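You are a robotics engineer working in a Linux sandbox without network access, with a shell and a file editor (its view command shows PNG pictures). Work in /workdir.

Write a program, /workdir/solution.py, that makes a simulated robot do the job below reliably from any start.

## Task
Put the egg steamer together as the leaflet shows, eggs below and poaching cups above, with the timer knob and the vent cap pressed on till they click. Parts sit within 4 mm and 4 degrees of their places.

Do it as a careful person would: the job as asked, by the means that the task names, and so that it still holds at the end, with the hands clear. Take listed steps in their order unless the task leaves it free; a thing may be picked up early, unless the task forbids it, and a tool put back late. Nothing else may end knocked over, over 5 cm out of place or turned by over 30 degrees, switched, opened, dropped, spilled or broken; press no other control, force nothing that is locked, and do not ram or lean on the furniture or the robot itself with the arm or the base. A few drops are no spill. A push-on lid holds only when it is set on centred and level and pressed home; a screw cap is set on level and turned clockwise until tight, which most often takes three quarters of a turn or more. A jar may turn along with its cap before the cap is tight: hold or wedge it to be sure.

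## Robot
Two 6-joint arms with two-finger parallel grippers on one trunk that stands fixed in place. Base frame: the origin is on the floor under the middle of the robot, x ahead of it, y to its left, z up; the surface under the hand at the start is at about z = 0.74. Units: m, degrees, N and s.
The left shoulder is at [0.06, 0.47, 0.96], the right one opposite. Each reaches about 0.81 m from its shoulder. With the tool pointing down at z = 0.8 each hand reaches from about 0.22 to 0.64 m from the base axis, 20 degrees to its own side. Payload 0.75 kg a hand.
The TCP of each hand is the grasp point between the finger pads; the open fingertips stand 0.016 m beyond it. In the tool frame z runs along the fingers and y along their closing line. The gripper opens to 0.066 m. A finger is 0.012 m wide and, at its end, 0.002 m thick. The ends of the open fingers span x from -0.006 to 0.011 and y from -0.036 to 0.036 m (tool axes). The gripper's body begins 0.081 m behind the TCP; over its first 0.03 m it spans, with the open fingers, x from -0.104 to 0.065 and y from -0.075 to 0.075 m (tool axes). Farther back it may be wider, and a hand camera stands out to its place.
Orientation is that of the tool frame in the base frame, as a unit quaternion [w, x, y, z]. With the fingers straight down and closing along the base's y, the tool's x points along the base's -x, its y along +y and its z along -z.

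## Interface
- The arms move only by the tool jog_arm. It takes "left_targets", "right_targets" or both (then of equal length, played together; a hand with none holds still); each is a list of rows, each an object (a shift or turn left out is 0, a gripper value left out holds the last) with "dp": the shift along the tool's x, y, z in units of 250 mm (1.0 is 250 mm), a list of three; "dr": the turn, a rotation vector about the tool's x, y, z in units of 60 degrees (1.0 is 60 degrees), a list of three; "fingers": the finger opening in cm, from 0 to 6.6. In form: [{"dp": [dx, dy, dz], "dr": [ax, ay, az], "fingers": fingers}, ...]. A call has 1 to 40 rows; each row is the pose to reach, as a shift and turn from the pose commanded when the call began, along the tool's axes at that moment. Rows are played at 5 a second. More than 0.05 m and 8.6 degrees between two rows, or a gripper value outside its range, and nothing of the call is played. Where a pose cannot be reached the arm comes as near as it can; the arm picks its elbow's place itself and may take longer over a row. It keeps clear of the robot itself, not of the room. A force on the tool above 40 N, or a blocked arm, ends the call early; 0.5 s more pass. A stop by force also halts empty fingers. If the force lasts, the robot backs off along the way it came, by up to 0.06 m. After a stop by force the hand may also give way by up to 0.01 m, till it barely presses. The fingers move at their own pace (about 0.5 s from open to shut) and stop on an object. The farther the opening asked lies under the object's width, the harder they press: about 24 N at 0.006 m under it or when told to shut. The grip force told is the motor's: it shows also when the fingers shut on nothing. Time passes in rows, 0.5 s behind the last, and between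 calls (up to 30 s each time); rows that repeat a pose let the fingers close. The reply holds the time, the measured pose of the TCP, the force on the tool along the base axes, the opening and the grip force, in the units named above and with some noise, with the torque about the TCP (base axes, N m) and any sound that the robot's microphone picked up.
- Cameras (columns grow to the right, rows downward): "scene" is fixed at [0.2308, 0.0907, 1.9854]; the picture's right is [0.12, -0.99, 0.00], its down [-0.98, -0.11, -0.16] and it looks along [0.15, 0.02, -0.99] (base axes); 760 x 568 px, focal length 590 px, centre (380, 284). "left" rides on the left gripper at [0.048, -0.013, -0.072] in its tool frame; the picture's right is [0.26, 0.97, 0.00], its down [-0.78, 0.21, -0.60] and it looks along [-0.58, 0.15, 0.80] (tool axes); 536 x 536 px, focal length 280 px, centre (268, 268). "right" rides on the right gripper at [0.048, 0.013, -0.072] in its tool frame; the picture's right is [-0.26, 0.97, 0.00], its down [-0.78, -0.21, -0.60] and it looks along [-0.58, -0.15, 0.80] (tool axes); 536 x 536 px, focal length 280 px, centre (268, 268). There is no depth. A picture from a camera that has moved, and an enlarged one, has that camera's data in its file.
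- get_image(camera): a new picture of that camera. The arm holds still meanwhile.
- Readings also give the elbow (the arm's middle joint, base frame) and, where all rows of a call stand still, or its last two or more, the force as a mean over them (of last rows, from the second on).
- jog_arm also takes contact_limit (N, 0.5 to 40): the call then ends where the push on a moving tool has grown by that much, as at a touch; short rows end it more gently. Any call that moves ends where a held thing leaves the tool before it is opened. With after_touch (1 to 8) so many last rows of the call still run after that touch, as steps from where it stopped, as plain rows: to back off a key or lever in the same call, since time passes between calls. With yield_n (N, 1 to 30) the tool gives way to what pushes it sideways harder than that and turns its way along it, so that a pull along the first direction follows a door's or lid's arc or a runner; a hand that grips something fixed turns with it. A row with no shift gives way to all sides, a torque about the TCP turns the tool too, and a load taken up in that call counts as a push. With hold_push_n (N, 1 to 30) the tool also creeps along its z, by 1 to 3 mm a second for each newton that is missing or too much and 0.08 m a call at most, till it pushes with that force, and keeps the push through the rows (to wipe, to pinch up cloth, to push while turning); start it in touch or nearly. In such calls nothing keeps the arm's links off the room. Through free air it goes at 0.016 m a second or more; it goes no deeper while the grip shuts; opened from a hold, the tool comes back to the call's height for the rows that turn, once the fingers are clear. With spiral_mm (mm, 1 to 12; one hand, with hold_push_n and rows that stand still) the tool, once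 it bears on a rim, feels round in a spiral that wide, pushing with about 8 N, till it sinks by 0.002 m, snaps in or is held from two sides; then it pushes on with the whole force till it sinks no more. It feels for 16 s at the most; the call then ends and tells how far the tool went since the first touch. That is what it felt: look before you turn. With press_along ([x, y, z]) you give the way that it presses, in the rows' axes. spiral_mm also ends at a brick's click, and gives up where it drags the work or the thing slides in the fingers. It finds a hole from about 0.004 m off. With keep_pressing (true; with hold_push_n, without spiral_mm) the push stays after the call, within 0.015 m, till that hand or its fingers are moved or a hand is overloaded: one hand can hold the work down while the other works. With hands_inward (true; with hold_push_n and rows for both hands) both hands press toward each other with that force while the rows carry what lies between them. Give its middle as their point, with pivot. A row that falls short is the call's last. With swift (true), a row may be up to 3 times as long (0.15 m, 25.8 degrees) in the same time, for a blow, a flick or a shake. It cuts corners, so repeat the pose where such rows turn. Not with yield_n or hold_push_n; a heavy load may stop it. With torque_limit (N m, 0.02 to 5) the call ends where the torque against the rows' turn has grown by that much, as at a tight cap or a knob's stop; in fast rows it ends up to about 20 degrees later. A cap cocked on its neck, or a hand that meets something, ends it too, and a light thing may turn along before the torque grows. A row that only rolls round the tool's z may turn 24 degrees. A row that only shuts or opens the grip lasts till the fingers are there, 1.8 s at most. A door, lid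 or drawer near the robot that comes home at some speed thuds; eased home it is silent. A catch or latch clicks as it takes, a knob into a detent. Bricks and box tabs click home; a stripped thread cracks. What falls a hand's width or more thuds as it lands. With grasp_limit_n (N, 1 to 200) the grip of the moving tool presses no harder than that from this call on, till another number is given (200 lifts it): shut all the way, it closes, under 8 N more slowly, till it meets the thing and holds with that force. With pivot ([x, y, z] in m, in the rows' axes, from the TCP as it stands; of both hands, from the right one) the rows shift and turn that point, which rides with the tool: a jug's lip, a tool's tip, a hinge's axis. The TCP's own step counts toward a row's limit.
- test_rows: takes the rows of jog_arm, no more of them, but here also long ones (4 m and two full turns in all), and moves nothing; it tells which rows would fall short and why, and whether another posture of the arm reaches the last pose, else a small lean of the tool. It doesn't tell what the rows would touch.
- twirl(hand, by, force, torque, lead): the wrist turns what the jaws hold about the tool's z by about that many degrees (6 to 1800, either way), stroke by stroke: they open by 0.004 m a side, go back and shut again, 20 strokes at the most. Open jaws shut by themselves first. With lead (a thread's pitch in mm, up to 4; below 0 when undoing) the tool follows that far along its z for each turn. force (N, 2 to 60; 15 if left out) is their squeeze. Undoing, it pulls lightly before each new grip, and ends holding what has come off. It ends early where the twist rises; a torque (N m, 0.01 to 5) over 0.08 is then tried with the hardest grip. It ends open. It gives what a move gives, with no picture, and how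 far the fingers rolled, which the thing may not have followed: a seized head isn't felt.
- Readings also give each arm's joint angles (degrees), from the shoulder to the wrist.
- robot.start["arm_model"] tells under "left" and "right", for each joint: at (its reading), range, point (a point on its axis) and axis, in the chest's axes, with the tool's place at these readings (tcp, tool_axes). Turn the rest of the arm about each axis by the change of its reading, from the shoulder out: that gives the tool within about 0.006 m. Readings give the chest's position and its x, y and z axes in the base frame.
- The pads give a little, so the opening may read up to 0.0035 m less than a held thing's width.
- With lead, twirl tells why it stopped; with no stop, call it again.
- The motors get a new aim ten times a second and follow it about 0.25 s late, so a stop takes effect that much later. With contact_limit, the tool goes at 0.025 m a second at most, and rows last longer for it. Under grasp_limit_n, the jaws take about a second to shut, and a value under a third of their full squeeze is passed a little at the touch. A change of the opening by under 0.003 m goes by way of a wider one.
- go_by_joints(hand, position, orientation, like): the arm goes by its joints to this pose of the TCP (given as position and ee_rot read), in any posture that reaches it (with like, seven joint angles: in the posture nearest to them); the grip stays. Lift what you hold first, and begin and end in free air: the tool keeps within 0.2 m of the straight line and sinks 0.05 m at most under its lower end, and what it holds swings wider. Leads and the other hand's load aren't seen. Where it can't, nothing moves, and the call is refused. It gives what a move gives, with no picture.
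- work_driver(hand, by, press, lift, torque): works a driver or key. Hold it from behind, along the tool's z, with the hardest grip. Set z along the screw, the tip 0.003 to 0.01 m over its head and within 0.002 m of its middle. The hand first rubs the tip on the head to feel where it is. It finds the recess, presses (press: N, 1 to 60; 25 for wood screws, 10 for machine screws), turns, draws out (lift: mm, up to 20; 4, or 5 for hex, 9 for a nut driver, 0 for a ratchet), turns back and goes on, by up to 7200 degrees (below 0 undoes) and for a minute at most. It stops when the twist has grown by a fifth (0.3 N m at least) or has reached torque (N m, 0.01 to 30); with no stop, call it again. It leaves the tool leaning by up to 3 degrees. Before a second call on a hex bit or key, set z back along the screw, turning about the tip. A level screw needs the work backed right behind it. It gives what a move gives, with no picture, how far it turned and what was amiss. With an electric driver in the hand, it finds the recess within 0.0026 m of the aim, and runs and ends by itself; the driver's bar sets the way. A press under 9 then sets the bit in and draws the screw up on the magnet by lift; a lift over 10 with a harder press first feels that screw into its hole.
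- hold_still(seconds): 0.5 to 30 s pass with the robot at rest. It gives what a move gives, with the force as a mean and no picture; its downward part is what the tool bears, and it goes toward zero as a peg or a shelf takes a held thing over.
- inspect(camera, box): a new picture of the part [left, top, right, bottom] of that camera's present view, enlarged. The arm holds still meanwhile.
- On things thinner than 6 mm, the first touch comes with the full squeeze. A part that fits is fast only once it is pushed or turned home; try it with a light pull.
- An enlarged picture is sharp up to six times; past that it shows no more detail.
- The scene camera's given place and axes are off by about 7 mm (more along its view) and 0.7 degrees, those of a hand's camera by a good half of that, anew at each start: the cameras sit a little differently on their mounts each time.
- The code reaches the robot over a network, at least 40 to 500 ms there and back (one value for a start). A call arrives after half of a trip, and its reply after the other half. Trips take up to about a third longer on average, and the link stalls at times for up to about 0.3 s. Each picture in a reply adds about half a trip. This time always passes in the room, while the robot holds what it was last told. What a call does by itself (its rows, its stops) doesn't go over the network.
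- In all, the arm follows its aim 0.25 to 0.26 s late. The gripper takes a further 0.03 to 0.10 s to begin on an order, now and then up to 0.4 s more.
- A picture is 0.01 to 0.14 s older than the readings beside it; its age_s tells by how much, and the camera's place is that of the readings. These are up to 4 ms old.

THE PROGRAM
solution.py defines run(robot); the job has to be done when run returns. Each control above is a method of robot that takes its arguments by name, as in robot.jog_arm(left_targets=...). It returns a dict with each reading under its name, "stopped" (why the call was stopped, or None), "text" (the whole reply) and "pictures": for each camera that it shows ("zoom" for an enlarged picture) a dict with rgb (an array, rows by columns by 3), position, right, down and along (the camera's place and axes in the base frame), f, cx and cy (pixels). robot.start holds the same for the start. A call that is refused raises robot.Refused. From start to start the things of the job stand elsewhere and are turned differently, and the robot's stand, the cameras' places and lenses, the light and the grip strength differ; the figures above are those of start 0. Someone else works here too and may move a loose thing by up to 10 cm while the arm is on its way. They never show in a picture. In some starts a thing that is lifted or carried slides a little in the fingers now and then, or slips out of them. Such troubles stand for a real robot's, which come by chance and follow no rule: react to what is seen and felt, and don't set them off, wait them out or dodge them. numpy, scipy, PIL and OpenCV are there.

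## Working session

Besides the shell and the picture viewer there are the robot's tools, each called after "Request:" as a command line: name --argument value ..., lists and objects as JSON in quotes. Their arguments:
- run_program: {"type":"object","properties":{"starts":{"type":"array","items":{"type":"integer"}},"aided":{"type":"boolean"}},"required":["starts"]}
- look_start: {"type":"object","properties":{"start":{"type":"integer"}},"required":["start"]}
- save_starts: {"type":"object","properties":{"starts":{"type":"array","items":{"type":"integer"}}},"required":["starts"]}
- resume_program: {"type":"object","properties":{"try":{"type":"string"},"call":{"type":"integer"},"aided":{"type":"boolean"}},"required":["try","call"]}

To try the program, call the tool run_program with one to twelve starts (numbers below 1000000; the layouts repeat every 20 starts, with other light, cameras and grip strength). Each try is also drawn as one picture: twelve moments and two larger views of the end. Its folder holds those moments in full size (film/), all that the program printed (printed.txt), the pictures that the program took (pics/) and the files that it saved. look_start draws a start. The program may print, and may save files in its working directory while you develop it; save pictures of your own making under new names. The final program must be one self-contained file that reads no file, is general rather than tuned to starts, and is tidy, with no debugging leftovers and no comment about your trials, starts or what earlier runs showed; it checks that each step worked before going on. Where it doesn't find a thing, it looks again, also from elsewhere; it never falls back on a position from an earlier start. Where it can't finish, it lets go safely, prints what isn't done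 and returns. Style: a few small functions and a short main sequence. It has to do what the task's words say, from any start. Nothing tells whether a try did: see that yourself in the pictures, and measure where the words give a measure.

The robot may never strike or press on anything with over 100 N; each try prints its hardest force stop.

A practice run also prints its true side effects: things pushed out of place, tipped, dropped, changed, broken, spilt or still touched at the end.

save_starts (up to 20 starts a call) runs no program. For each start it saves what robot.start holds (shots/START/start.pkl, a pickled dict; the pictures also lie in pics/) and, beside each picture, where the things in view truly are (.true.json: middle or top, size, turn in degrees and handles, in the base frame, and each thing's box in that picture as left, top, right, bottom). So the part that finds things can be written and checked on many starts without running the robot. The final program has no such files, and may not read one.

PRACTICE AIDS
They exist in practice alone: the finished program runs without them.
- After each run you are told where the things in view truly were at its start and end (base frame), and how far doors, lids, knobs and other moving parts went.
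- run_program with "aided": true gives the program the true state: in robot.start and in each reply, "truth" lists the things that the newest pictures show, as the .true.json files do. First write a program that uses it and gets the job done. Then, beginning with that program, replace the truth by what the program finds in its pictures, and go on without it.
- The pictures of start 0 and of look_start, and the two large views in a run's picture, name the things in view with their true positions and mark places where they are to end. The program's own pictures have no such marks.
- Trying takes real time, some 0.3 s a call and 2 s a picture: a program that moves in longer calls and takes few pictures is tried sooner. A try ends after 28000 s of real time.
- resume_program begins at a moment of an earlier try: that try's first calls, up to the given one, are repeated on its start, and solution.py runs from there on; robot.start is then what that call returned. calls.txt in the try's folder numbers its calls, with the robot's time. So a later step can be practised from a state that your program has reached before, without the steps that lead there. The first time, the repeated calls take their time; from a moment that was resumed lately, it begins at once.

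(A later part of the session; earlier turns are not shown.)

```bash
cd /workdir; cat dev/e_arm.py; cat dev/j_plan.py
```

```text
# ---------------------------------------------------------------- the arms

UPPER_ARM, FOREARM, HAND = np.array([60.0, 0, 300]), 300.0, 199.7
JOINT_AXES = (2, 1, 1, 2, 1, 2)
LINK_WEIGHTS = ((1, 7.7, (20, 0, 240)), (2, 3.1, (0, 0, 105)), (3, 4.0, (0, 0, -49)), (4, 1.1, (0, 0, 47)),
                (5, 6.9, (-10, 0, -105)))
GIVE = np.array([0.3, 0.17, 0.107, 0.5, 0.5, 0.5])  # degrees per N m
FRICTION = np.array([0.26, 0.17, 0.5, 0.18, 0.15, 0.33])  # degrees of command that do not move a joint
LOAD_FRICTION = np.array([0, 0.073, 0, 0, 0, 0])
OPEN = 66
# Sigmas of an arm's errors: joint zeros, pose of its foot, pose of its camera, bending under weight.
ERROR_SPREAD = np.array([2, 1, 1, 3, 3, 3, 12, 12, 3, 0.2, 0.2, 0.01, 4, 4, 4, 0.5, 0.5, 0.5, 0.03, 0.05, 0.3, 0.3])


class Setback(Exception):
    """A step did not go as planned."""


class Arm:
    """One arm: its kinematics, its calibration, and moves that make up for sag and friction."""

    def __init__(self, robot, side):
        self.robot, self.side = robot, side
        model = robot.start["arm_model"][side]
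        self.foot = shift(1000 * (np.array(robot.start["chest position"]) + model["point"][1]))
        self.outward = np.sign(self.foot[1, 3])
        self.signs = np.array([-self.outward, 1, 1, -self.outward, 1, -self.outward])
        self.errors = np.zeros(len(ERROR_SPREAD))
        self.command = None
        self.load = self.grasp = self.other = None
        self.work = None  # the part that the hand last went for; a click is put down to it
        self.read(robot.start)
        self.mount = inv(self.links(self.joints)[-1]) @ View(robot.start["pictures"][side]).told

    def links(self, q):
        steps = (self.foot @ rot_z(q[0]), rot_y(q[1]), shift(UPPER_ARM) @ rot_y(q[2]),
                 shift(0, 0, FOREARM) @ rot_z(q[3]), rot_y(q[4]), rot_z(q[5]) @ shift(0, 0, HAND))
        return list(itertools.accumulate(steps, np.matmul))

    def rates(self, q, point=(0, 0, 0)):
        """Shift and turn of a point of the hand for one degree of each joint."""
        links = np.array(self.links(q))
        axes = links[np.arange(6), :3, JOINT_AXES]
        return np.c_[np.radians(np.cross(axes, apply(links[-1], point) - links[:, :3, 3])), axes].T

    def weight_torques(self, q):
        links = np.array(self.links(q))
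        axes = links[np.arange(6), :3, JOINT_AXES]
        torques = np.zeros(6)
        for link, weight, centre in LINK_WEIGHTS:
            lever = apply(links[link], centre) - links[:, :3, 3]
            torques[:link + 1] += weight * (lever[:, 0] * axes[:, 1] - lever[:, 1] * axes[:, 0])[:link + 1] / 1000
        return torques

    def deviation(self, q, errors):
        return errors[:6] + np.r_[0, errors[18:], 0] * self.weight_torques(q)

    def stand(self, errors):
        return self.foot @ from_twist(errors[6:12])

    def tool(self, q=None, errors=None):
        """The true pose of the tool at these joint readings."""
        q, errors = self.joints if q is None else q, self.errors if errors is None else errors
        return self.stand(errors) @ inv(self.foot) @ self.links(q + self.deviation(q, errors))[-1]

    def lens(self, errors=None):
        """The camera's pose in the tool frame."""
        return self.mount @ from_twist((self.errors if errors is None else errors)[12:18])

    def postures(self, poses):
        """Joint readings for many tool poses, bending aside; the elbow is NaN out of reach."""
        poses = inv(self.stand(self.errors)) @ poses
        wrist = poses[..., :3, 3] - HAND * poses[..., :3, 2]
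        out, upper, crook = np.hypot(wrist[..., 0], wrist[..., 1]), norm(UPPER_ARM), np.arctan2(*UPPER_ARM[::2])
        cosine = (out ** 2 + wrist[..., 2] ** 2 - upper ** 2 - FOREARM ** 2) / (2 * upper * FOREARM)
        bend = np.arccos(np.clip(cosine, -1, 1))
        lean = np.arctan2(out, wrist[..., 2]) - np.arctan2(FOREARM * np.sin(bend), upper + FOREARM * np.cos(bend))
        waist, pitch = np.arctan2(wrist[..., 1], wrist[..., 0]), lean + bend
        ahead, left = polar(1, np.degrees(waist)), polar(1, np.degrees(waist) + 90)
        sine, cos = np.sin(pitch)[..., None], np.cos(pitch)[..., None]
        hand = np.stack([ahead * cos - UP * sine, left, ahead * sine + UP * cos], -2) @ poses[..., :3, :3]
        return np.degrees(np.stack([
            waist, lean - crook, np.where(cosine > 1, np.nan, bend + crook),
            np.arctan2(hand[..., 1, 2], hand[..., 0, 2]), np.arccos(np.clip(hand[..., 2, 2], -1, 1)),
            np.arctan2(hand[..., 2, 1], -hand[..., 2, 0])], -1)) - self.errors[:6]

    def posture(self, pose):
        q = self.postures(pose)
        if not within_limits(q, 0):
            raise Setback("a pose is out of reach")
        return q + self.errors[:6] - self.deviation(q, self.errors)

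    def read(self, reply):
        """Takes a reply's readings; the pose sharpens the rounded joint angles."""
        q = np.delete(reply[self.side + "_joint angles"], 2) * self.signs
        told = shift(1000 * np.array(reply[self.side + "_position"]))
        told[:3, :3] = Rotation.from_quat(np.roll(reply[self.side + "_ee_rot"], -1)).as_matrix()
        own = self.links(q)[-1]
        weights = np.repeat([0.25, 0.75], 3)
        miss = weights * np.r_[(told - own)[:3, 3], to_twist(told @ inv(own))[3:]]
        rates = weights[:, None] * self.rates(q)
        self.joints = q + np.linalg.solve(rates.T @ rates + np.eye(6), rates.T @ miss)
        self.opening = 1000 * reply[self.side + "_gripper_width"]
        self.reply = reply

    def call(self, control, **arguments):
        try:
            reply = control(**arguments)
        except self.robot.Refused as refusal:
            raise Setback(str(refusal)) from refusal
        self.read(reply)
        self.other.read(reply)
        if self.work and self.work.kind in PUSH_ON and re.search("heard:.*(snap|click)", reply["text"]):
            self.work.clicked = self.work.seated = True
        if self.load:
            self.load.pose = self.tool() @ self.grasp
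        if reply["stopped"]:
            self.command = None
            raise Setback(reply["stopped"])

    def go_by_joints(self, q):
        """A move through free air that also makes the commanded pose known."""
        pose = self.links(q + self.lead(q, 0))[-1]
        self.call(self.robot.go_by_joints, hand=self.side, position=(pose[:3, 3] / 1000).tolist(),
                  orientation=np.roll(Rotation.from_matrix(pose[:3, :3]).as_quat(), 1).tolist(),
                  like=np.insert(q * self.signs, 2, 0).tolist())
        self.command = pose

    def commanded(self):
        """The commanded pose; after a stop it can only be guessed."""
        return self.links(self.joints + self.lead(self.joints, 0))[-1] if self.command is None else self.command

    def send(self, poses, opening=None, **options):
        """Plays commanded poses as rows."""
        track = [self.commanded()]
        for pose in poses:
            count = int(span(track[-1], pose, 49, 8.5)) + 1
            track += [between(track[-1], pose, (k + 1) / count) for k in range(count)]
        for first in range(0, len(track) - 1, 40):
            twists = [to_twist(inv(track[first]) @ pose).round(6) for pose in track[first + 1:first + 41]]
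            rows = [{"dp": (t[:3] / 250).tolist(), "dr": (t[3:] / 60).tolist()} for t in twists]
            if opening is not None:
                rows[0]["fingers"] = float(np.clip(opening, 0, OPEN)) / 10
            self.call(self.robot.jog_arm, **{self.side + "_targets": rows}, **options)
            self.command = None if self.command is None else track[first + len(rows)]

    def ease(self, poses, opening=None, **options):
        """Plays rows that give way to a hard push; they also land more exactly than plain ones."""
        self.send(poses, opening, yield_n=30, **options)

    def lead(self, q, way):
        """How far the command has to lie ahead of joints that move this way (-1, 0 or 1 each)."""
        torques = self.weight_torques(q)
        return way * (FRICTION + LOAD_FRICTION * np.abs(torques)) - GIVE * torques

    def commands(self, path):
        """The commanded poses that take the joints through these postures."""
        poses, last, way = [], self.joints, np.zeros(6)
        for q in path:
            moving = np.abs(q - last) > 0.02
            way = np.where(moving, np.sign(q - last), way)
            last = np.where(moving, q, last)
            poses.append(self.links(q + self.lead(q, way))[-1])
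        return poses

    def follow(self, path, play, opening=None):
        play(self.commands([*path, path[-1]]), opening)
        if span(self.tool(), self.tool(path[-1]), 22, 5) > 1:
            self.command = None
            raise Setback("the arm did not get where it was sent")

    def sweep(self, start, end, pace=38):
        """Postures from one to another, easing in and out."""
        poses = [self.links(q)[-1] for q in np.linspace(start, end, 6)]
        count = int(1.57 * 5 * max(span(a, b, pace, 8.2) for a, b in zip(poses, poses[1:]))) + 1
        return [start + (end - start) * share for share in eased(count)]

    def straight(self, pose, pace):
        """Postures along a straight line, easing in and out."""
        start = self.tool()
        count = max(int(1.5 * span(start, pose, pace, 6)) + 1, 4)
        return [self.posture(between(start, pose, share)) for share in eased(count)]

    def glide(self, pose, pace):
        self.follow(self.straight(pose, pace), self.ease)

    def run_in(self, pose):
        """A way down to a pose that takes up each joint's slack: its first posture and its commands."""
        goal = self.posture(pose)
        elbow = 1 if goal[2] > self.posture(shift(0, 0, 1) @ pose)[2] else -1
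        way = np.array([1, 1, elbow, -1, -1, 1])
        back = self.rates(goal, (0, 0, -HAND))[:3] @ (way * [-0.25, 0.2 * elbow - 0.8, -0.8, 0, 0, 0])
        last = self.links(goal + self.lead(goal, way))[-1]
        return (self.posture(shift(back) @ pose) - way * [0, 0.1, 0.1, 0.7, 0.9, 0.7],
                [shift(back * share) @ last for share in (1, 0.5, 0.15, 0, 0)])

    def land(self, pose, point, tolerance, opening=None):
        """Comes down until a point of the hand is where it would be at this tool pose, ready to sink on."""
        for attempt, gain in enumerate((0.85, 0.6, 0.5, 0.5, 0)):
            first, poses = self.run_in(pose)
            self.ease(self.commands(self.straight(self.tool(first), 12)) + poses, opening)
            miss = apply(self.tool(), point) - apply(pose, point)
            if norm(miss * [1, 1, 0.15]) < tolerance * (1 + 0.2 * attempt ** 2):
                return
            if norm(miss * [1, 1, 0.6]) > 6:
                break
            self.command = shift(gain * miss * [1, 1, 0.7]) @ self.commanded()
        raise Setback("the hand does not settle")

    def push(self, offset, pace=4):
        """Shifts the command without turning it."""
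        start = self.commanded()
        count = int(norm(offset) / pace) + 1
        self.ease([shift(offset * min((k + 1) / count, 1)) @ start for k in range(count + 1)])

    def sink_to(self, pose):
        self.push(UP * (pose - self.tool())[2, 3])

    def sinking_drift(self):
        """How far the hand strays aside as it sinks after a landing."""
        return apply(rot_z(self.joints[0]), [0.15, 0.27, 0])

    def touch_down(self, pose):
        """Sinks gently until the tool is at the pose's height or is borne."""
        self.sink_to(shift(0, 0, 2) @ pose)
        lag = 0
        for _ in range(4):
            if (self.tool() - pose)[2, 3] > 0.1 and lag < 2.5:
                self.sink_to(shift(0, 0, -0.8) @ pose)
                lag += (self.tool() - pose)[2, 3] + 0.8

    def shove(self, pose):
        """Works the tool toward a nearby pose against friction, by moving the command on by what is missing."""
        for _ in range(7):
            missing = span(self.tool(), pose, 0.9, 0.6)
            if missing > 1:
                start, end = self.commanded(), pose @ inv(self.tool()) @ self.commanded()
                self.ease([between(start, end, share) for share in eased(int(missing / 3) + 1)] + [end])

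    def give(self, force, point):
        """How far the command has to shift for a blocked point of the hand to push with this force."""
        rates = self.rates(self.joints, point)[:3]
        return rates @ (GIVE * np.degrees(rates.T @ force) / 1000)

    def grip(self, opening, **options):
        self.ease([self.commanded()] * 2, opening, **options)

    def squeezes(self):
        return self.opening > 0.4 and self.reply[self.side + "_finger_force"] > 5

    def bodies(self):
        """The arm's (shape, pose) pairs."""
        links = self.stand(self.errors) @ inv(self.foot) @ self.links(self.joints + self.errors[:6])
        return [(hand_shape(round(self.opening)), self.tool()), (LINK_SHAPE, links[2]),
                (LINK_SHAPE, links[1] @ swing(UP, UPPER_ARM))]


def span(a, b, length, angle):
    """The step between two poses in units of a length or an angle, whichever counts more."""
    step = to_twist(inv(a) @ b)
    return max(norm(step[:3]) / length, norm(step[3:]) / angle)


def within_limits(q, margin=1.0):
    low = np.array([-100, -60, 17, -150, 4, -173]) + margin * np.array([0, 0, 7, 50, 8, 8])
    high = np.array([100, 70.3, 162, 150, 124, 173]) - margin * np.array([0, 1.5, 8, 50, 8, 8])
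    camera_clear = (q[..., 4] < 108 - 8 * margin) | (np.abs(q[..., 5]) < 130 - 8 * margin)
    return ((q > low) & (q < high)).all(-1) & camera_clear


# ---------------------------------------------------------------- planning

# How a part is pinched: its width, the good grasps, and ever weaker ones for where there is no other way. A grasp
# is a height on the part's axis, the depth past the TCP that meets it, and the closing line's skew against square.
Pinch = collections.namedtuple("Pinch", "width good makeshift", defaults=[()])
PINCHES = {
    "knob": Pinch(35, [(13, 9, 0)], [(15, 13, 0)]), "beaker": Pinch(38, [(46, 6, 0), (32, 6, 0)], [(54, 13, 0)]),
    "egg": Pinch(41, [(26, 7, 0)], [(27, 6, -25), (27, 6, 25), (29, 14, 0), (35, 11, 0), (40, 10, 0)]),
    "cup": Pinch(46, [(23, 8, 0)], [(26, 13, 0)]), "cap": Pinch(28, [(11, 9, 0)], [(13, 12, 0), (14, 15.5, 0)]),
    "rack": Pinch(17, [(55, 8, 0)]), "ring": Pinch(3, [(48, 6, 0)]), "tier": Pinch(17, [(49, 8, 0)]),
    "lid": Pinch(31, [(77, 9, 0)]), "base": Pinch(5, [(63, 12, 0)]),
}
EGG_ENDS = Pinch(57, [(28.5, 8, 90)])
WALLS = {"ring": (-83.5, 83.5), "base": (-88.6, 88.6)}  # these are pinched so far from their axis
# In the leaflet's order: what bears each part, its places and its height on that, and how deep it goes in.
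SEATS = {
    "knob": ("base", [SPINDLE], 34, 11), "beaker": ("base", [WELL], 22, 12), "rack": ("base", [(0, 0)], 40, 12),
    "egg": ("rack", RACK_HOLES, 6.3, 4), "ring": ("base", [(0, 0)], 58, 7), "tier": ("ring", [(0, 0)], 53, 7),
    "cup": ("tier", TIER_POCKETS, 11, 6), "lid": ("tier", [(0, 0)], 11, 7), "cap": ("lid", [(0, 0)], 85, 8),
}
TABLE_EDGE = -102  # along the tray's x
LEG_COST, BLOCKER_COST = 6, 16
Leg = collections.namedtuple("Leg", "arm first last stop")  # first and last are the tool's poses


class NoWay(Setback):
    """No hand can take a part where it has to go."""


class Stop:
    """A pose where a part may be taken or left. A seat rides on its support."""

    def __init__(self, offset, support=None, depth=0, cost=0):
        self.offset, self.support, self.depth, self.cost = offset, support, depth, cost

    @property
    def pose(self):
        return self.support.pose @ self.offset if self.support else self.offset


def seats(kind, things):
    support, places, height, depth = SEATS[kind]
    return [Stop(shift(*at, height), of_kind(things, support)[0], depth) for at in places]


def opening_for(thing, margin=1):
    return thing.pinch.width + round(3 + 4 * margin)


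@functools.cache
def spins(kind):
    """The turns that leave a part looking the same."""
    return np.array([rot_z(angle) for angle in range(0, 360, SYMMETRY.get(kind, 9))])


@functools.cache
def holds(kind, opening, *grasps):
    """The tool's poses in the part's frame, spins aside."""
    poses = np.reshape([rot_z(around) @ shift(0, aside, height) @ turn([skew, 0, 0]) @ rot_y(lean) @ shift(-2.4, 0, -depth)
                        for around in range(0, SYMMETRY.get(kind, 9), 9)
                        for aside in WALLS.get(kind, [0])
                        for height, depth, skew in grasps
                        for lean in (range(112, 249, 4) if kind in LARGE else range(0, 360, 6 if skew else 3))], (-1, 4, 4))
    return poses[gaps(poses, hand_shape(opening).skin, [Thing(kind, np.eye(4))])[:, 0] > 1]


def backed_off(tools):
    """Where the hand looks from before it goes to these poses: the wrist raised, the fingers dipped."""
    dips = np.zeros_like(tools) + np.eye(4)
    dips[..., :3, :3] = Rotation.from_rotvec(tools[..., 2, :1] * [0, -9, 0], degrees=True).as_matrix()
    return shift(0, 0, 65) @ tools @ shift(0, 0, -HAND) @ dips @ shift(0, 0, HAND)


def strain(arm, tools, margin, delicate=False):
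    """How awkward these tool poses are for an arm; infinite where it cannot work.

    A wrist that is twisted and nearly straight wanders too much for delicate work.
    """
    lean = np.degrees(np.arccos(np.clip(-tools[..., 2, 2], -1, 1)))
    slope = np.degrees(np.arcsin(np.clip(np.abs(tools[..., 2, 1]), 0, 1)))
    costs, level = np.full(lean.shape, np.inf), (lean < 72 - 5 * margin) & (slope < 30 - 8 * margin)
    q = arm.postures(tools[level])
    usable = within_limits(q, margin) & within_limits(arm.postures(backed_off(tools[level])), margin / 2)
    cost = ((lean[level] / 40) ** 2 + (slope[level] / 10) ** 2 + (q[:, 3] / 60) ** 2 + (q[:, 5] / 170) ** 2
            + np.exp((35 - q[:, 2]) / 6) + np.exp((q[:, 1] - 67) / 2) + np.exp((20 - q[:, 4]) / 8)
            + delicate * np.minimum(2 * (q[:, 3] / q[:, 4]) ** 4, 10))
    costs[level] = np.where(usable, cost, np.inf)
    return costs


def hand_gaps(tools, opening, things):
    """The gaps that the hand leaves to each thing and the table as it comes to these poses."""
    return np.min([gaps(poses, hand_shape(opening).skin, things, 12)
                   for poses in (tools, shift(0, 0, 18) @ tools, backed_off(tools))], axis=0)


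def can_give_way(thing):
    return thing.kind in KIT and thing.kind not in LARGE and not thing.seated


def least_gap(margin):
    """The gap that the hand has to keep; with no margin at all it may brush."""
    return 1.5 * margin if margin else -1.8


def crowding(tools, part, things, margin):
    """The cost of the hand's nearness to things; small loose parts can be moved aside at a price."""
    room = hand_gaps(tools, opening_for(part, margin), things)
    in_the_way = (room < least_gap(margin)) & [*map(can_give_way, things), False]
    least = np.where(in_the_way, 12, room).min(1)
    nearness = 120 / (1 + np.maximum(least, 0)) ** 2 - 20 * np.minimum(least, 0)
    return np.where(least > least_gap(margin), nearness, np.inf) + BLOCKER_COST * in_the_way.sum(1)


def end_on(grips):
    """How nearly (0 to 1) the hand's camera looks along a held egg's axis, which hides the egg's tilt."""
    return unit(grips[:, :3] @ [48, 0, -72, 1] - UP * MIDDLE["egg"])[:, 2] ** 4


def familiarity(tools, tried):
    """A cost for poses like those that have been tried in vain."""
    return sum(3 * np.exp(-(((tools - pose)[..., :3, :] / [0.7, 0.7, 0.7, 25]) ** 2).sum((-1, -2))) for pose in tried)


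def cheapest_chain(table, goal_count):
    """(stop, hold, next stop) steps from stop 0 to one of the next goal_count, and their cost.

    table holds the cost of taking or leaving the part at each stop with each hold.
    """
    to_go = np.full(len(table), np.inf)
    to_go[1:goal_count + 1] = 0
    for _ in range(4):
        holding = (table + to_go[:, None]).min(0)
        to_go = np.minimum(to_go, (table + holding).min(1) + LEG_COST)
    chain, here = [], 0
    while 0 < to_go[here] < np.inf:
        hold = np.argmin(table[here] + holding)
        chain.append((here, hold, np.argmin(table[:, hold] + to_go)))
        here = chain[-1][2]
    return chain, to_go[0]


class Route:
    """The cheapest way of a part to one of the goals, over rests where the hold or the hand changes."""

    def __init__(self, bench, thing, goals, rests, margin):
        self.thing, self.goals, self.margin, self.others = thing, goals, margin, without(bench.things, thing)
        holder = next((arm for arm in bench.arms if arm.load is thing), None)
        good, makeshift = (holds(thing.kind, opening_for(thing), *grasps) for grasps in thing.pinch[1:])
        special = [inv(holder.grasp)] if holder else makeshift if margin < 1 else []
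        grips, stops = np.array([*special, *good]), [Stop(thing.pose), *goals, *rests]
        spun = spins(thing.kind) @ grips[:, None]
        delicate = [thing.kind == "egg" and bool(stop.support) for stop in stops]
        costs = np.array([[strain(arm, stop.pose @ spun, margin, delicate[k]) + stop.cost for arm in bench.arms]
                          for k, stop in enumerate(stops)])
        checked = {0} if holder else set()
        if holder:
            costs[0] = np.inf
            costs[0, bench.arms.index(holder), 0, 0] = 0
        else:
            costs[:, :, :len(special)] += LEG_COST * np.linspace(1, 2, len(special))[:, None]
        while True:
            chain, self.cost = cheapest_chain(costs.min(-1).reshape(len(stops), -1), len(goals))
            unchecked = {k for here, _, there in chain for k in (here, there)} - checked
            if not unchecked:
                break
            k = min(unchecked)
            usable = np.isfinite(costs[k]).any(0)
            tools = stops[k].pose @ spun[usable]
            risks = crowding(tools, thing, self.others, margin)
            if delicate[k]:
                risks = 2.5 * risks + 4 * end_on(spun[usable])
            costs[k][:, usable] += risks + familiarity(tools, bench.tried)
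            checked.add(k)
        self.legs = []
        for here, hold, there in chain:
            arm, grip = divmod(hold, len(grips))
            ends = [stops[k].pose @ spun[grip, costs[k, arm, grip].argmin()] for k in (here, there)]
            self.legs.append(Leg(bench.arms[arm], *ends, stops[there]))

    def room(self, things):
        """The gap that the hand and the part leave to each of these things."""
        tools = np.array([pose for leg in self.legs for pose in (leg.first, leg.last)])
        return np.minimum(hand_gaps(tools, opening_for(self.thing, self.margin), things).min(0),
                          gaps([leg.stop.pose for leg in self.legs], self.thing.shape.skin, things).min(0) - 5)[:-1]

    def blockers(self):
        """The small parts that have to be moved aside first."""
        small = list(filter(can_give_way, self.others))
        return [thing for thing, gap in zip(small, self.room(small)) if gap < least_gap(self.margin)]

    def is_clear_of(self, thing):
        places = np.array([self.thing.middle] + [leg.stop.pose[:3, 3] for leg in self.legs])
        return norm((places - thing.middle)[:, :2], axis=1).min() > self.thing.shape.radius + 50 and self.room([thing])[0] > 10


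def level_spots(feet, things):
    """Points on the table and the boards where these feet stand level and safe; wide ones may bridge the holder."""
    tray, furniture = of_kind(things, "tray")[0], of_kind(things, "tray", "board")
    grid = apply(tray.pose, [(x, y, 0) for x in range(-66, 270, 11) for y in range(-594, 595, 22)])
    points = grid[:, None] + feet * [1, 1, 0]
    ground = np.where(apply(inv(tray.pose), points)[..., 0] > TABLE_EDGE, 0, -TABLE)
    for level, thing in itertools.product((BOARD, 22), furniture):
        outside = thing.shape.distance(apply(inv(thing.pose), points + UP * (level - 4)))
        ground = np.where(outside < -3, level, np.where(outside < 3, level + 1, ground))
    heights = ground.max(1)
    reach = np.where((ground == heights[:, None] // 2 * 2)[..., None], feet @ circle(1, 12).T, -99).max(1).min(1)
    safe = (reach > 18) & ((heights < 22) | (np.ptp(feet[:, 0]) > 100)) & (np.abs(grid[:, 1]) < 430)
    return (grid + UP * (heights // 2 * 2)[:, None])[safe]


def rests(thing, things):
    """Stops, well spread, where a part can be left for a while."""
    kind, others, tray, found = thing.kind, without(things, thing), of_kind(things, "tray")[0], []
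    parts = without(others, *of_kind(others, "tray", "board"))
    body = np.vstack([thing.shape.skin * [share, share, 1] for share in ((1, 0.6, 0.2) if kind in LARGE else (1,))])
    price = np.array([BLOCKER_COST / 2 if can_give_way(part) and kind in LARGE else 99 for part in parts])
    upright = [rot_z(angle) for angle in range(0, SYMMETRY.get(kind, 1), 24)]
    lying = [] if kind in LARGE else [turn(polar(LYING[kind], angle)) for angle in range(0, 360, 45)]
    for attitude in upright + lying:
        skin, on_side = apply(attitude, thing.shape.skin - UP * MIDDLE[kind]), tilt(attitude) > 1
        bottom = skin[:, 2].min()
        spots = level_spots(skin[skin[:, 2] < bottom + 1] if kind in LARGE else circle(24, 12), others)
        if kind == "egg":
            nests = apply(tray.pose, [(*at, 22 - EGG_SINK[int(on_side)]) for at in HOLDER_HOLES])
            spots = np.vstack([nests, spots]) if on_side else nests
        poses = np.array([shift(spot - UP * bottom) for spot in spots]) @ attitude @ shift(0, 0, -MIDDLE[kind])
        room = gaps(poses, body, parts, 45)[:, :-1]
        may_roll = on_side & (spots[:, 2] < TABLE + BOARD + 2)
        near_edge = np.exp((TABLE_EDGE - apply(inv(tray.pose), spots)[:, 0]) / 70)
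        costs = (room < 7) @ price + 12 / np.where(room < 7, 45, room).min(1) + on_side + 3 * may_roll + 7 * near_edge
        for _ in range(8 if on_side else 60):
            best = costs.argmin()
            if costs[best] < 30:
                found.append(Stop(poses[best], depth=2, cost=costs[best]))
            costs[norm(spots - spots[best], axis=1) < (130 if on_side else 50)] = 99
    return found


def hardest_seat(bench, kind):
    """The free seat that is left when, of all filled, the one easiest to get at is emptied again and again."""
    fixed = [thing for thing in bench.things if not can_give_way(thing)]
    free = {seat: Thing(kind, seat.pose) for seat in seats(kind, fixed)
            if not any(part.seated and norm((seat.pose - part.pose)[:3, 3]) < 15 for part in of_kind(fixed, kind))}
    for filler in free.values():
        filler.seated = True

    def effort(seat):
        part = free[seat]
        tools = (seat.pose @ spins(kind) @ holds(kind, opening_for(part), *part.pinch.good)[:, None]).reshape(-1, 4, 4)
        costs = np.min([strain(arm, tools, 1) for arm in bench.arms], axis=0)
        usable, others = np.isfinite(costs), fixed + without(free.values(), part)
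        return np.min(costs[usable] + crowding(tools[usable], part, others, 1), initial=np.inf)
    while len(free) > 1:
        del free[min(free, key=effort)]
    return next(iter(free))


def best_route(bench, parts, goals, margins=(1, 0.6, 0.3)):
    """The route for whichever of the parts gets to a goal most easily, with the widest margin that leaves one."""
    for margin in margins:
        route = min((Route(bench, part, goals, [], margin) for part in parts), key=lambda route: route.cost)
        for part in parts:
            if route.cost > 2 * LEG_COST + (6 if len(route.legs) == 1 else BLOCKER_COST):
                route = min(route, Route(bench, part, goals, rests(part, bench.things), margin), key=lambda route: route.cost)
        if route.legs:
            return route
    raise NoWay(f"there is no way to move the {parts[0].kind}")


def next_route(bench, parts, goals):
    """The best route or, if that is blocked, the route that takes a blocker aside."""
    routes = [best_route(bench, parts, goals)]
    for _ in range(3):
        for blocker in routes[-1].blockers()[:1]:
            aside = [stop for stop in rests(blocker, bench.things)
                     if all(route.is_clear_of(Thing(blocker.kind, stop.pose)) for route in routes)]
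            routes.append(best_route(bench, [blocker], aside))
    return routes[-1]


def effort_to_take(bench, part):
    """The cost of taking hold of a part where it is; infinite if no hand can."""
    return Route(bench, part, [Stop(part.pose)], [], 0.3).cost
```

```bash
cd /workdir; for d in runs/0*; do f=$d/out.txt; [ -f $f ] || f=$d/printed.txt; n=$(grep -c "left the tool" $f 2>/dev/null); [ "${n:-0}" -gt 0 ] && echo $d $n $(grep -E "assembled|Not done" $f | tail -1 | cut -c1-80); done; ls -d runs/0* | wc -l; ls runs/025_start86 | head; cat dev/i_bench.py
```

```text
runs/013_start24 2 487.7 PRINT Stopped because enough. Not done: rack, egg, ring, tier, cup, lid,
runs/018_start22 4 2588.3 PRINT Not done: cup, lid, cap.
runs/018_start25 2 2309.9 PRINT Not done: cup, lid, cap.
runs/019_start36 2 464.6 PRINT Not done: knob, beaker, rack, egg, ring, tier, cup, lid, cap.
runs/022_start51 2 1580.4 PRINT Not done: egg, ring, tier, cup, lid, cap.
runs/022_start53 4 2675.0 PRINT Not done: cup, lid, cap.
runs/024_start73 4 2033.0 PRINT Not done: lid, cap.
runs/025_start80 4 1871.5 PRINT The steamer is assembled.
runs/025_start82 2 2154.1 PRINT The steamer is assembled.
runs/025_start86 18 4937.6 PRINT The steamer is assembled.
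runs/027_start101 3 Not done: cup, lid, cap.
runs/027_start109 1 The steamer is assembled.
runs/027_start117 1 Not done: egg, ring, tier, cup, lid, cap.
109
calls.txt
d001_id_tier.jpg
d002_id_tier.jpg
d003_id_tier.jpg
d004_id_tier.jpg
d005_id_tier.jpg
d006_id_lid.jpg
d007_id_cup.jpg
d008_id_cup.jpg
d009_id_cup.jpg
# ---------------------------------------------------------------- keeping track of the parts

KIT = {"tier": 1, "rack": 1, "lid": 1, "ring": 1, "beaker": 1, "cup": 4, "cap": 1, "knob": 1, "egg": 5}
LEAST_SCORE = {"base": 0.4, "tier": 0.45, "rack": 0.33, "lid": 0.28, "ring": 0.14, "beaker": 0.3, "cup": 0.27,
               "cap": 0.35, "knob": 0.35, "egg": 0.35}
LOOKOUTS = np.array([[waist, 15, 85, 0, 105, 0] for waist in (-55, -30, -5)], float)
NOWHERE = shift(0, 0, -1000)


class Bench:
    """The arms, the cameras, and what they know to be on the table."""

    def __init__(self, robot):
        self.arms = [Arm(robot, side) for side in ("left", "right")]
        self.arms[0].other, self.arms[1].other = self.arms[::-1]
        self.eyes = Eyes(robot, self.arms)
        self.base = Thing("base", NOWHERE)
        self.home = NOWHERE  # where the base was first seen
        self.things = [Thing("trunk", np.eye(4)), Thing("clutter", np.eye(4)), self.base]
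        self.tried = []  # tool poses that did not get the present part seated

    def park(self):
        for arm in sorted(self.arms, key=lambda arm: -arm.tool()[1, 3] * arm.outward):
            take_posture(arm, PARK, self.things)

    def views(self, points, first="scene"):
        cameras = sorted(("scene", "left", "right"), key=lambda camera: camera != first)
        return [view for camera in cameras if (view := self.eyes.view(camera, points))]

    def surveys(self):
        """Looks at the table with the fixed camera and then with each hand from above."""
        yield Survey(self.eyes.view("scene"))
        for arm in self.arms:
            for posture in LOOKOUTS:
                take_posture(arm, posture, self.things)
                yield Survey(self.eyes.view(arm.side))
            self.park()
        yield Survey(self.eyes.view("scene"))

    def move(self, thing, pose):
        """Notes a new pose; the base takes the seated parts along."""
        if thing is self.base:
            for rider in self.things:
                rider.pose = pose @ inv(thing.pose) @ rider.pose if rider.seated else rider.pose
        thing.pose = pose

    def find_base(self):
        """Finds the base and levels the fixed camera on it; everything else is measured against the two."""
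        for survey in self.surveys():
            for spot in survey.spots("base")[:4]:
                view = self.eyes.view("scene", ball(spot, 185))
                fit = view and identify("base", spot, [view], [])
                if fit and fit.score > 0.55:
                    level = moved(np.eye(4), to_twist(swing(fit.pose[:3, 2], UP)), self.eyes.scene[:3, 3])
                    level = shift(0, 0, TABLE - (level @ fit.pose)[2, 3]) @ level
                    self.eyes.scene = level @ self.eyes.scene
                    self.base.pose = self.home = level @ fit.pose
                    return self.park()
        raise Setback("the base is not to be seen")

    def take_stock(self):
        """Places the furniture, and each part at its likeliest spot until it is looked at closely."""
        survey = Survey(self.eyes.view("scene"))
        self.things = of_kind(self.things, "trunk", "base")
        for kind, (count, x) in FURNITURE.items():
            fits = [identify(kind, [x, y, TABLE], [survey.view], self.things) for y in range(-500, 501, 125)]
            for _ in range(count):
                self.things.append(Thing(kind, best_of(f for f in fits if vacant(kind, f.middle, self.things)).pose))
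        for kind, count in KIT.items():
            spots = survey.spots(kind)
            for _ in range(count):
                poses = (resting(kind, spot, np.eye(4), self.things) for spot in spots if vacant(kind, spot, self.things))
                self.things.append(Thing(kind, next(poses, NOWHERE)))

    def locate(self, thing, survey):
        """Looks closely for a part where it was, then where the survey suggests."""
        kind = thing.kind
        others = [other for other in without(self.things, thing) if not (other.seated and thing is self.base)]
        for spot in itertools.chain([] if thing.pose is NOWHERE else [thing.middle], survey.candidates(kind, others)):
            views = self.views(ball(spot, thing.shape.radius + 25), survey.view.camera)
            fit = views and identify(kind, spot, views, others, [thing.pose] if norm(spot - thing.middle) < 1 else [])
            if (fit and fit.score > LEAST_SCORE[kind] and survey.likeness(kind, [fit.middle])[0] > 0.02
                    and vacant(kind, fit.middle, of_kind(others, kind)) and not is_buried(fit, others)):
                return self.move(thing, fit.pose)
        self.move(thing, NOWHERE)

    def review(self, wanted):
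        """With the arms parked, follows up whatever has moved; searches on while a wanted kind is missing."""
        loose = [thing for thing in of_kind(self.things, "base", *KIT) if not thing.seated]
        for survey in self.surveys():
            for thing in loose:
                if thing.pose is NOWHERE or self.has_moved(thing, survey.view):
                    self.locate(thing, survey)
                thing.glimpse = self.glimpse(thing, survey.view) if survey.view.camera == "scene" else None
            loose = [thing for thing in loose if thing.pose is NOWHERE]
            if not of_kind(loose, "base", wanted):
                return self.park()
        raise Setback(f"the {loose[0].kind} is not to be seen")

    def glimpse(self, thing, view):
        fit = Fit(thing.kind, thing.pose, [view], [4, 4, 0.1, 0.1, 0.1, 1], without(self.things, thing)).refine(3, 2)
        return fit.score, fit.middle

    def has_moved(self, thing, view):
        if thing.glimpse is None:
            return True
        score, middle = self.glimpse(thing, view)
        return score < 0.7 * thing.glimpse[0] or norm(middle - thing.glimpse[1]) > 2.5

    def steamer_views(self, support, part, first="scene"):
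        """Views of the steamer and a part over it, lined up on the base and on what will bear the part."""
        anchors = [self.base] + without([support], self.base)
        views = self.views(np.vstack([thing.skin[::3] + offset for thing in anchors + [part]
                                      for offset in circle(14, 4)]), first)
        for anchor in anchors:
            fit = Fit(anchor.kind, anchor.pose, views, [2, 2, 0.05, 0.03, 0.03, 2], without(self.things, anchor))
            fit = best_of([fit.branch(fit.pose).refine(*reaches) for reaches in ((4, 3, 2), (16, 9, 5, 3, 2))])
            if fit.score < LEAST_SCORE[anchor.kind] * 0.7:
                raise Setback(f"the {anchor.kind} is not where it was")
            self.move(anchor, fit.pose)
            for view, drift, weights in zip(views, fit.drifts, fit.drift_weights):
                view.pose = shift(-view.across(fit.middle) @ drift) @ view.pose
                view.slack = np.linalg.inv(weights) + 0.04 * np.eye(3)
        return views

    def refit(self, thing, views, spread=(4, 4, 4, 5, 5, 5)):
        """Measures a part that is about where it is thought to be; tells whether it was there."""
        def from_afar(offset):
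            return start.branch(shift(offset) @ thing.pose).refine(24, 14, 8, 4, 2)

        start = Fit(thing.kind, thing.pose, views, spread, without(self.things, thing))
        fit = best_of([start.search(8), from_afar(0 * UP)])
        if fit.score < 1.45 * LEAST_SCORE[thing.kind]:
            fit = best_of([fit, *map(from_afar, 12 * np.r_[np.eye(3), -np.eye(3)])])
        fit = fit.shake((7, 0, 0), (0, 7, 0))
        if fit.score > LEAST_SCORE[thing.kind]:
            thing.pose = fit.pose
        return thing.pose is fit.pose

    def confirm(self, thing, arm):
        """Measures a part with the hand that is about to touch it; if it is not as expected, looks afresh from there."""
        expected, view = thing.middle, self.eyes.view(arm.side, ball(thing.middle, thing.shape.radius + 20))
        if not (view and self.refit(thing, [view], (3, 3, 2, 0.5, 0.5, 0.5))) or norm(thing.middle - expected) > 8:
            thing.glimpse = None
            if can_give_way(thing):
                self.locate(thing, Survey(self.eyes.view(arm.side)))
            raise Setback(f"the {thing.kind} is not where it was")
```

```bash
cd /workdir; for d in 018_start22 018_start25 019_start36 022_start51 022_start53 024_start73 025_start80 025_start82; do echo "=== $d"; grep -B3 -A4 "PRINT.*left the tool" runs/$d/out.txt | cut -c1-230 | head -24; done
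```

```text
=== 018_start22
 763.5   grip 0 ->40.2 17.4
 765.4 PLACE egg seat [485.  -5. 788.] tilt 0 lean 54 call 449
 768.3    TEXT 450 jog_arm ['heard: thud', 'stopped in row 10 (right hand): the held thing left the tool; the commanded pose is now the measured one'] stopped in row 10 (right hand): the held thing left the tool; the commanded pos
 768.3 PRINT Setback: stopped in row 10 (right hand): the held thing left the tool; the commanded pose is now the measured one
 768.3   withdraw from [ 336.3 -131.6  885.4] F [2.4, 3.1, -0.7]
 776.4   identify egg [ 511.4 -215.4  760.3] 0.69 [72. 61. 73.] err [ 0.1 -0.3  0.3] tilt 89.6/89 [231, 232, 233] d059
 776.4   anchor base [-0.  0. -0.] rack [-0.   0.6 -0.1] drift [0.1 0.2 0. ] [-0.9 -0.3  0. ] [ 0.5 -0.2 -0.1]
 776.4   refit egg True 0.76 [87. 63. 75.] moved [-0.   0.   0.   0.1 -0.   0. ] err [-0.4  0.1  0.8] tilt 1.2/2 [234, 235, 236] d060
--
1946.2   grip 0 ->45.9 20.5
1948.0 PLACE cup seat [579.  23. 858.] tilt 0 lean 60 call 1088
1950.5    TEXT 1089 jog_arm ['stopped in row 9 (right hand): the held thing left the tool; the commanded pose is now the measured one'] stopped in row 9 (right hand): the held thing left the tool; the commanded pose is now the mea
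1950.5 PRINT Setback: stopped in row 9 (right hand): the held thing left the tool; the commanded pose is now the measured one
1950.5   withdraw from [297.6  89.9 948.7] F [0.2, 0.6, 2.0]
1962.0   identify cup [298.5  70.3 765.7] 0.56 [63. 55. 50.] err [-0.7 -0.2  0.7] tilt 0.5/0 [510, 511, 512] d175
1962.0 PICK cup left [298.  70. 766.] tilt 0 lean 36 call 1097 cpu 367
1979.9   refit cup True 0.62 [62.] moved [ 0.5  0.5  0.1 -0.6 -0.1 -0. ]  [513] d176
=== 018_start25
 556.6   grip 0 ->40.4 15.3
 558.4 PLACE egg seat [628.  87. 788.] tilt 0 lean 60 call 311
 560.7    TEXT 312 jog_arm ['stopped in row 9 (left hand): the held thing left the tool; the commanded pose is now the measured one'] stopped in row 9 (left hand): the held thing left the tool; the commanded pose is now the measur
 560.7 PRINT Setback: stopped in row 9 (left hand): the held thing left the tool; the commanded pose is now the measured one
 560.7   withdraw from [637.5 260.5 886.3] F [-0.7, -0.1, -0.4]
 569.1   identify egg [627.3 267.5 760.2] 0.64 [65.  0. 61.] err [-0.1 -0.2  0.1] tilt 103.0/105 [165, 166, 167] d031
 569.1 PICK egg left [402. 130. 781.] tilt 1 lean 34 call 320 cpu 98
 579.9   refit egg True 0.67 [67.] moved [-0.3  0.3 -0.1 -0.2 -0.2 -0. ]  [168] d032
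=== 019_start36
 272.3   withdraw from [ 546.6 -148.9  800. ] F [-7.5, -3.0, -3.1]
 275.0 PLACE knob seat [ 545. -144.  774.] tilt 0 lean 20 call 144
 281.9    TEXT 145 jog_arm ['heard: thud', 'stopped in row 30 (right hand): the held thing left the tool; the commanded pose is now the measured one'] stopped in row 30 (right hand): the held thing left the tool; the commanded pos
 281.9 PRINT Setback: stopped in row 30 (right hand): the held thing left the tool; the commanded pose is now the measured one
 281.9   withdraw from [ 538.9 -151.3  849.5] F [-0.2, 0.5, -0.4]
 291.5   identify base [561.9 -40.8 788.3] 0.06 [4. 8. 6.] err [-46.5 -22.6   0.6] tilt 0.5/0 [92, 93, 94] d006
 291.5   identify base [495.4 -35.  790. ] 0.79 [87. 76. 71.] err [-32.1 -45.    2. ] tilt 0.0/0 [95, 96, 97] d007
 291.5   identify beaker [ 352.2 -169.3  772.5] 0.10 [ 7. 22.  0.] err [52.8  2.8 -7.7] tilt 81.5/0 [98, 99, 100] d008
=== 022_start51
1431.5   grip 0 ->39.1 15.8
1433.3 PLACE egg rest [411.  93. 752.] tilt 0 lean 36 call 808
1436.4    TEXT 809 jog_arm ['stopped in row 8 (right hand): the held thing left the tool; the commanded pose is now the measured one'] stopped in row 8 (right hand): the held thing left the tool; the commanded pose is now the meas
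1436.4 PRINT Setback: stopped in row 8 (right hand): the held thing left the tool; the commanded pose is now the measured one
1436.4   withdraw from [583.   -2.1 924.6] F [-7.3, -6.4, 0.3]
1446.7   identify egg [414.2 164.1 779.1] 0.20 [31. 19.  9.] err [-153.7  129.2  -35.3] tilt 142.4/7 [383, 384, 385] d150
1446.7   identify egg [768.8  50.1 759.5] 0.31 [43. 23. 25.] err [154.9  50.1 -51.9] tilt 74.8/78 [386, 387, 388] d151
1446.7   identify egg [614.5  -2.9 811.7] 0.72 [75. 64. 75.] err [ 0.5 -0.2  0. ] tilt 78.1/78 [389, 390, 391] d152
=== 022_start53
 501.2   sunk [-0.4  0.7  0.8] F [1.7, 0.1, 2.2]
 503.1   grip 0 ->40.3 16.8
 505.6    TEXT 253 jog_arm ['stopped in row 6 (left hand): the held thing left the tool; the commanded pose is now the measured one'] stopped in row 6 (left hand): the held thing left the tool; the commanded pose is now the measur
 505.6 PRINT Setback: stopped in row 6 (left hand): the held thing left the tool; the commanded pose is now the measured one
 505.6   withdraw from [682.3 338.4 800.5] F [0.9, -0.8, 0.0]
 514.4   identify egg [721.3 337.3 759.8] 0.71 [77.  0. 65.] err [ 0.   1.1 -0.7] tilt 89.1/89 [142, 143, 144] d023
 514.4 PICK egg left [598. 273. 770.] tilt 1 lean 23 call 261 cpu 117
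 526.2   refit egg True 0.77 [77.] moved [ 0.4 -0.1 -0.9  0.4  0.3 -0. ]  [145] d024
--
 535.9   grip 0 ->40.3 16.4
 537.8 PLACE egg seat [622. 135. 787.] tilt 0 lean 24 call 268
 540.6    TEXT 269 jog_arm ['stopped in row 9 (left hand): the held thing left the tool; the commanded pose is now the measured one'] stopped in row 9 (left hand): the held thing left the tool; the commanded pose is now the measur
 540.6 PRINT Setback: stopped in row 9 (left hand): the held thing left the tool; the commanded pose is now the measured one
 540.6   withdraw from [608.9 242.6 849.3] F [10.2, -2.8, -1.2]
 549.8   identify egg [667.7 308.6 759.7] 0.67 [73.  0. 55.] err [ 0.1  0.9 -0.9] tilt 94.3/89 [147, 148, 149] d025
 549.8 PICK egg left [399. 122. 783.] tilt 2 lean 26 call 277 cpu 123
 562.7   refit egg True 0.73 [73.] moved [ 0.6 -0.5 -0.9 -0.3  0.5  0. ]  [150] d026
=== 024_start73
1673.3   grip 0 ->30.9 32.9
1675.4 PLACE lid seat [573. 125. 862.] tilt 0 lean 28 call 801
1678.5    TEXT 802 jog_arm ['stopped in row 10 (left hand): the held thing left the tool; the commanded pose is now the measured one'] stopped in row 10 (left hand): the held thing left the tool; the commanded pose is now the meas
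1678.5 PRINT Setback: stopped in row 10 (left hand): the held thing left the tool; the commanded pose is now the measured one
1678.5   withdraw from [ 323.  -121.6 1009.6] F [-2.7, 7.4, -1.8]
1690.0   identify lid [ 319.9 -126.6  794.8] 0.54 [53. 57. 52.] err [ 0.6 -1.1 -0. ] tilt 0.1/0 [392, 393, 394] d138
1690.0   identify cap [609.4 -56.7 819.8] 0.15 [ 0.  0. 21.] err [263.9 102.6  61.8] tilt 87.6/0 [395, 396, 397] d139
1690.0   identify cap [626.   44.  753.9] 0.00 [0. 0. 0.] err [280.5 203.3  -4.2] tilt 90.0/0 [398, 399, 400] d140
--
1722.7   grip 0 ->30.9 33.1
1724.8 PLACE lid seat [573. 125. 862.] tilt 0 lean 28 call 829
1727.8    TEXT 830 jog_arm ['heard: thud, thud', 'stopped in row 10 (left hand): the held thing left the tool; the commanded pose is now the measured one'] stopped in row 10 (left hand): the held thing left the tool; the commanded
1727.8 PRINT Setback: stopped in row 10 (left hand): the held thing left the tool; the commanded pose is now the measured one
1727.8   withdraw from [ 312.8  -98.8 1030.5] F [1.1, -0.4, 2.2]
1738.7   identify lid [ 405.2 -574.2  782.8] 0.09 [ 8. 11.  0.] err [ 730.1 -231.4  742. ] tilt 2.0/149 [409, 410, 411] d144
1738.7   identify lid [ 524.5 -653.   785.2] 0.07 [7. 7. 9.] err [ 849.6 -309.9  744.4] tilt 1.4/149 [412, 413, 414] d145
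1738.7   identify lid [ 600.3 -574.8  783.6] 0.06 [5. 6. 7.] err [ 925.2 -231.6  742.9] tilt 1.1/149 [415, 416, 417] d146
=== 025_start80
1038.0   grip 0 ->39.7 16.9
1039.8 PLACE egg rest [419. -13. 752.] tilt 0 lean 50 call 530
1044.1    TEXT 531 jog_arm ['stopped in row 10 (right hand): the held thing left the tool; the commanded pose is now the measured one'] stopped in row 10 (right hand): the held thing left the tool; the commanded pose is now the me
1044.1 PRINT Setback: stopped in row 10 (right hand): the held thing left the tool; the commanded pose is now the measured one
1044.1   withdraw from [552.3 -95.4 853.2] F [2.3, 2.3, -0.5]
1053.9   identify cap [ 581.7 -149.4  767.6] 0.10 [ 3. 30.  1.]  [257, 258, 259] d075
1053.9   identify cap [ 621.  -181.5  747.9] 0.65 [67. 64. 61.]  [260, 261, 262] d076
1053.9   identify egg [544.7 -79.9 760.2] 0.71 [76. 63. 74.]  [263, 264, 265] d077
--
1082.0   sunk [1.7 1.2 2.6] F [-2.2, -0.3, 2.2]
1083.5   grip 0 ->40.2 16.9
1086.0    TEXT 555 jog_arm ['stopped in row 6 (right hand): the held thing left the tool; the commanded pose is now the measured one'] stopped in row 6 (right hand): the held thing left the tool; the commanded pose is now the meas
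1086.0 PRINT Setback: stopped in row 6 (right hand): the held thing left the tool; the commanded pose is now the measured one
1086.0   withdraw from [545.  -83.  795.3] F [-1.7, -0.7, 2.1]
1096.5   identify egg [546.6 -85.  759.7] 0.69 [76. 63. 68.]  [271, 272, 273] d083
1096.5   anchor base [ 0. -0. -0.] rack [ 0.1  0.8 71.3] drift [0. 0. 0.] [-0.1  0.3 -0.5] [ 0.2 -0.1 -0.1]
1096.5   refit egg True 0.75 [89. 63. 71.] moved [-0.   0.   0.  -0.3 -0.1  0. ]  [274, 275, 276] d084
=== 025_start82
 852.5   grip 0 ->40.3 15.5
 854.8 PLACE egg seat [542.  86. 786.] tilt 0 lean 57 call 365
 857.4    TEXT 366 jog_arm ['stopped in row 7 (left hand): the held thing left the tool; the commanded pose is now the measured one'] stopped in row 7 (left hand): the held thing left the tool; the commanded pose is now the measur
 857.4 PRINT Setback: stopped in row 7 (left hand): the held thing left the tool; the commanded pose is now the measured one
 857.4   withdraw from [424.9 329.1 859.3] F [2.8, -0.3, 0.4]
 866.4   identify egg [433.2 327.3 770.9] 0.61 [64. 68. 52.]  [209, 210, 211] d047
 866.4   anchor base [-0. -0. -0.] rack [  -1.3    0.7 -143.5] drift [ 0.1 -0.   0. ] [ 0.4  0.3 -0.3] [-0.6  0.1 -0.1]
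 866.4   refit egg True 0.74 [85. 66. 68.] moved [ 0.   0.  -0.1  0.4 -0.3  0. ]  [212, 213, 214] d048
```

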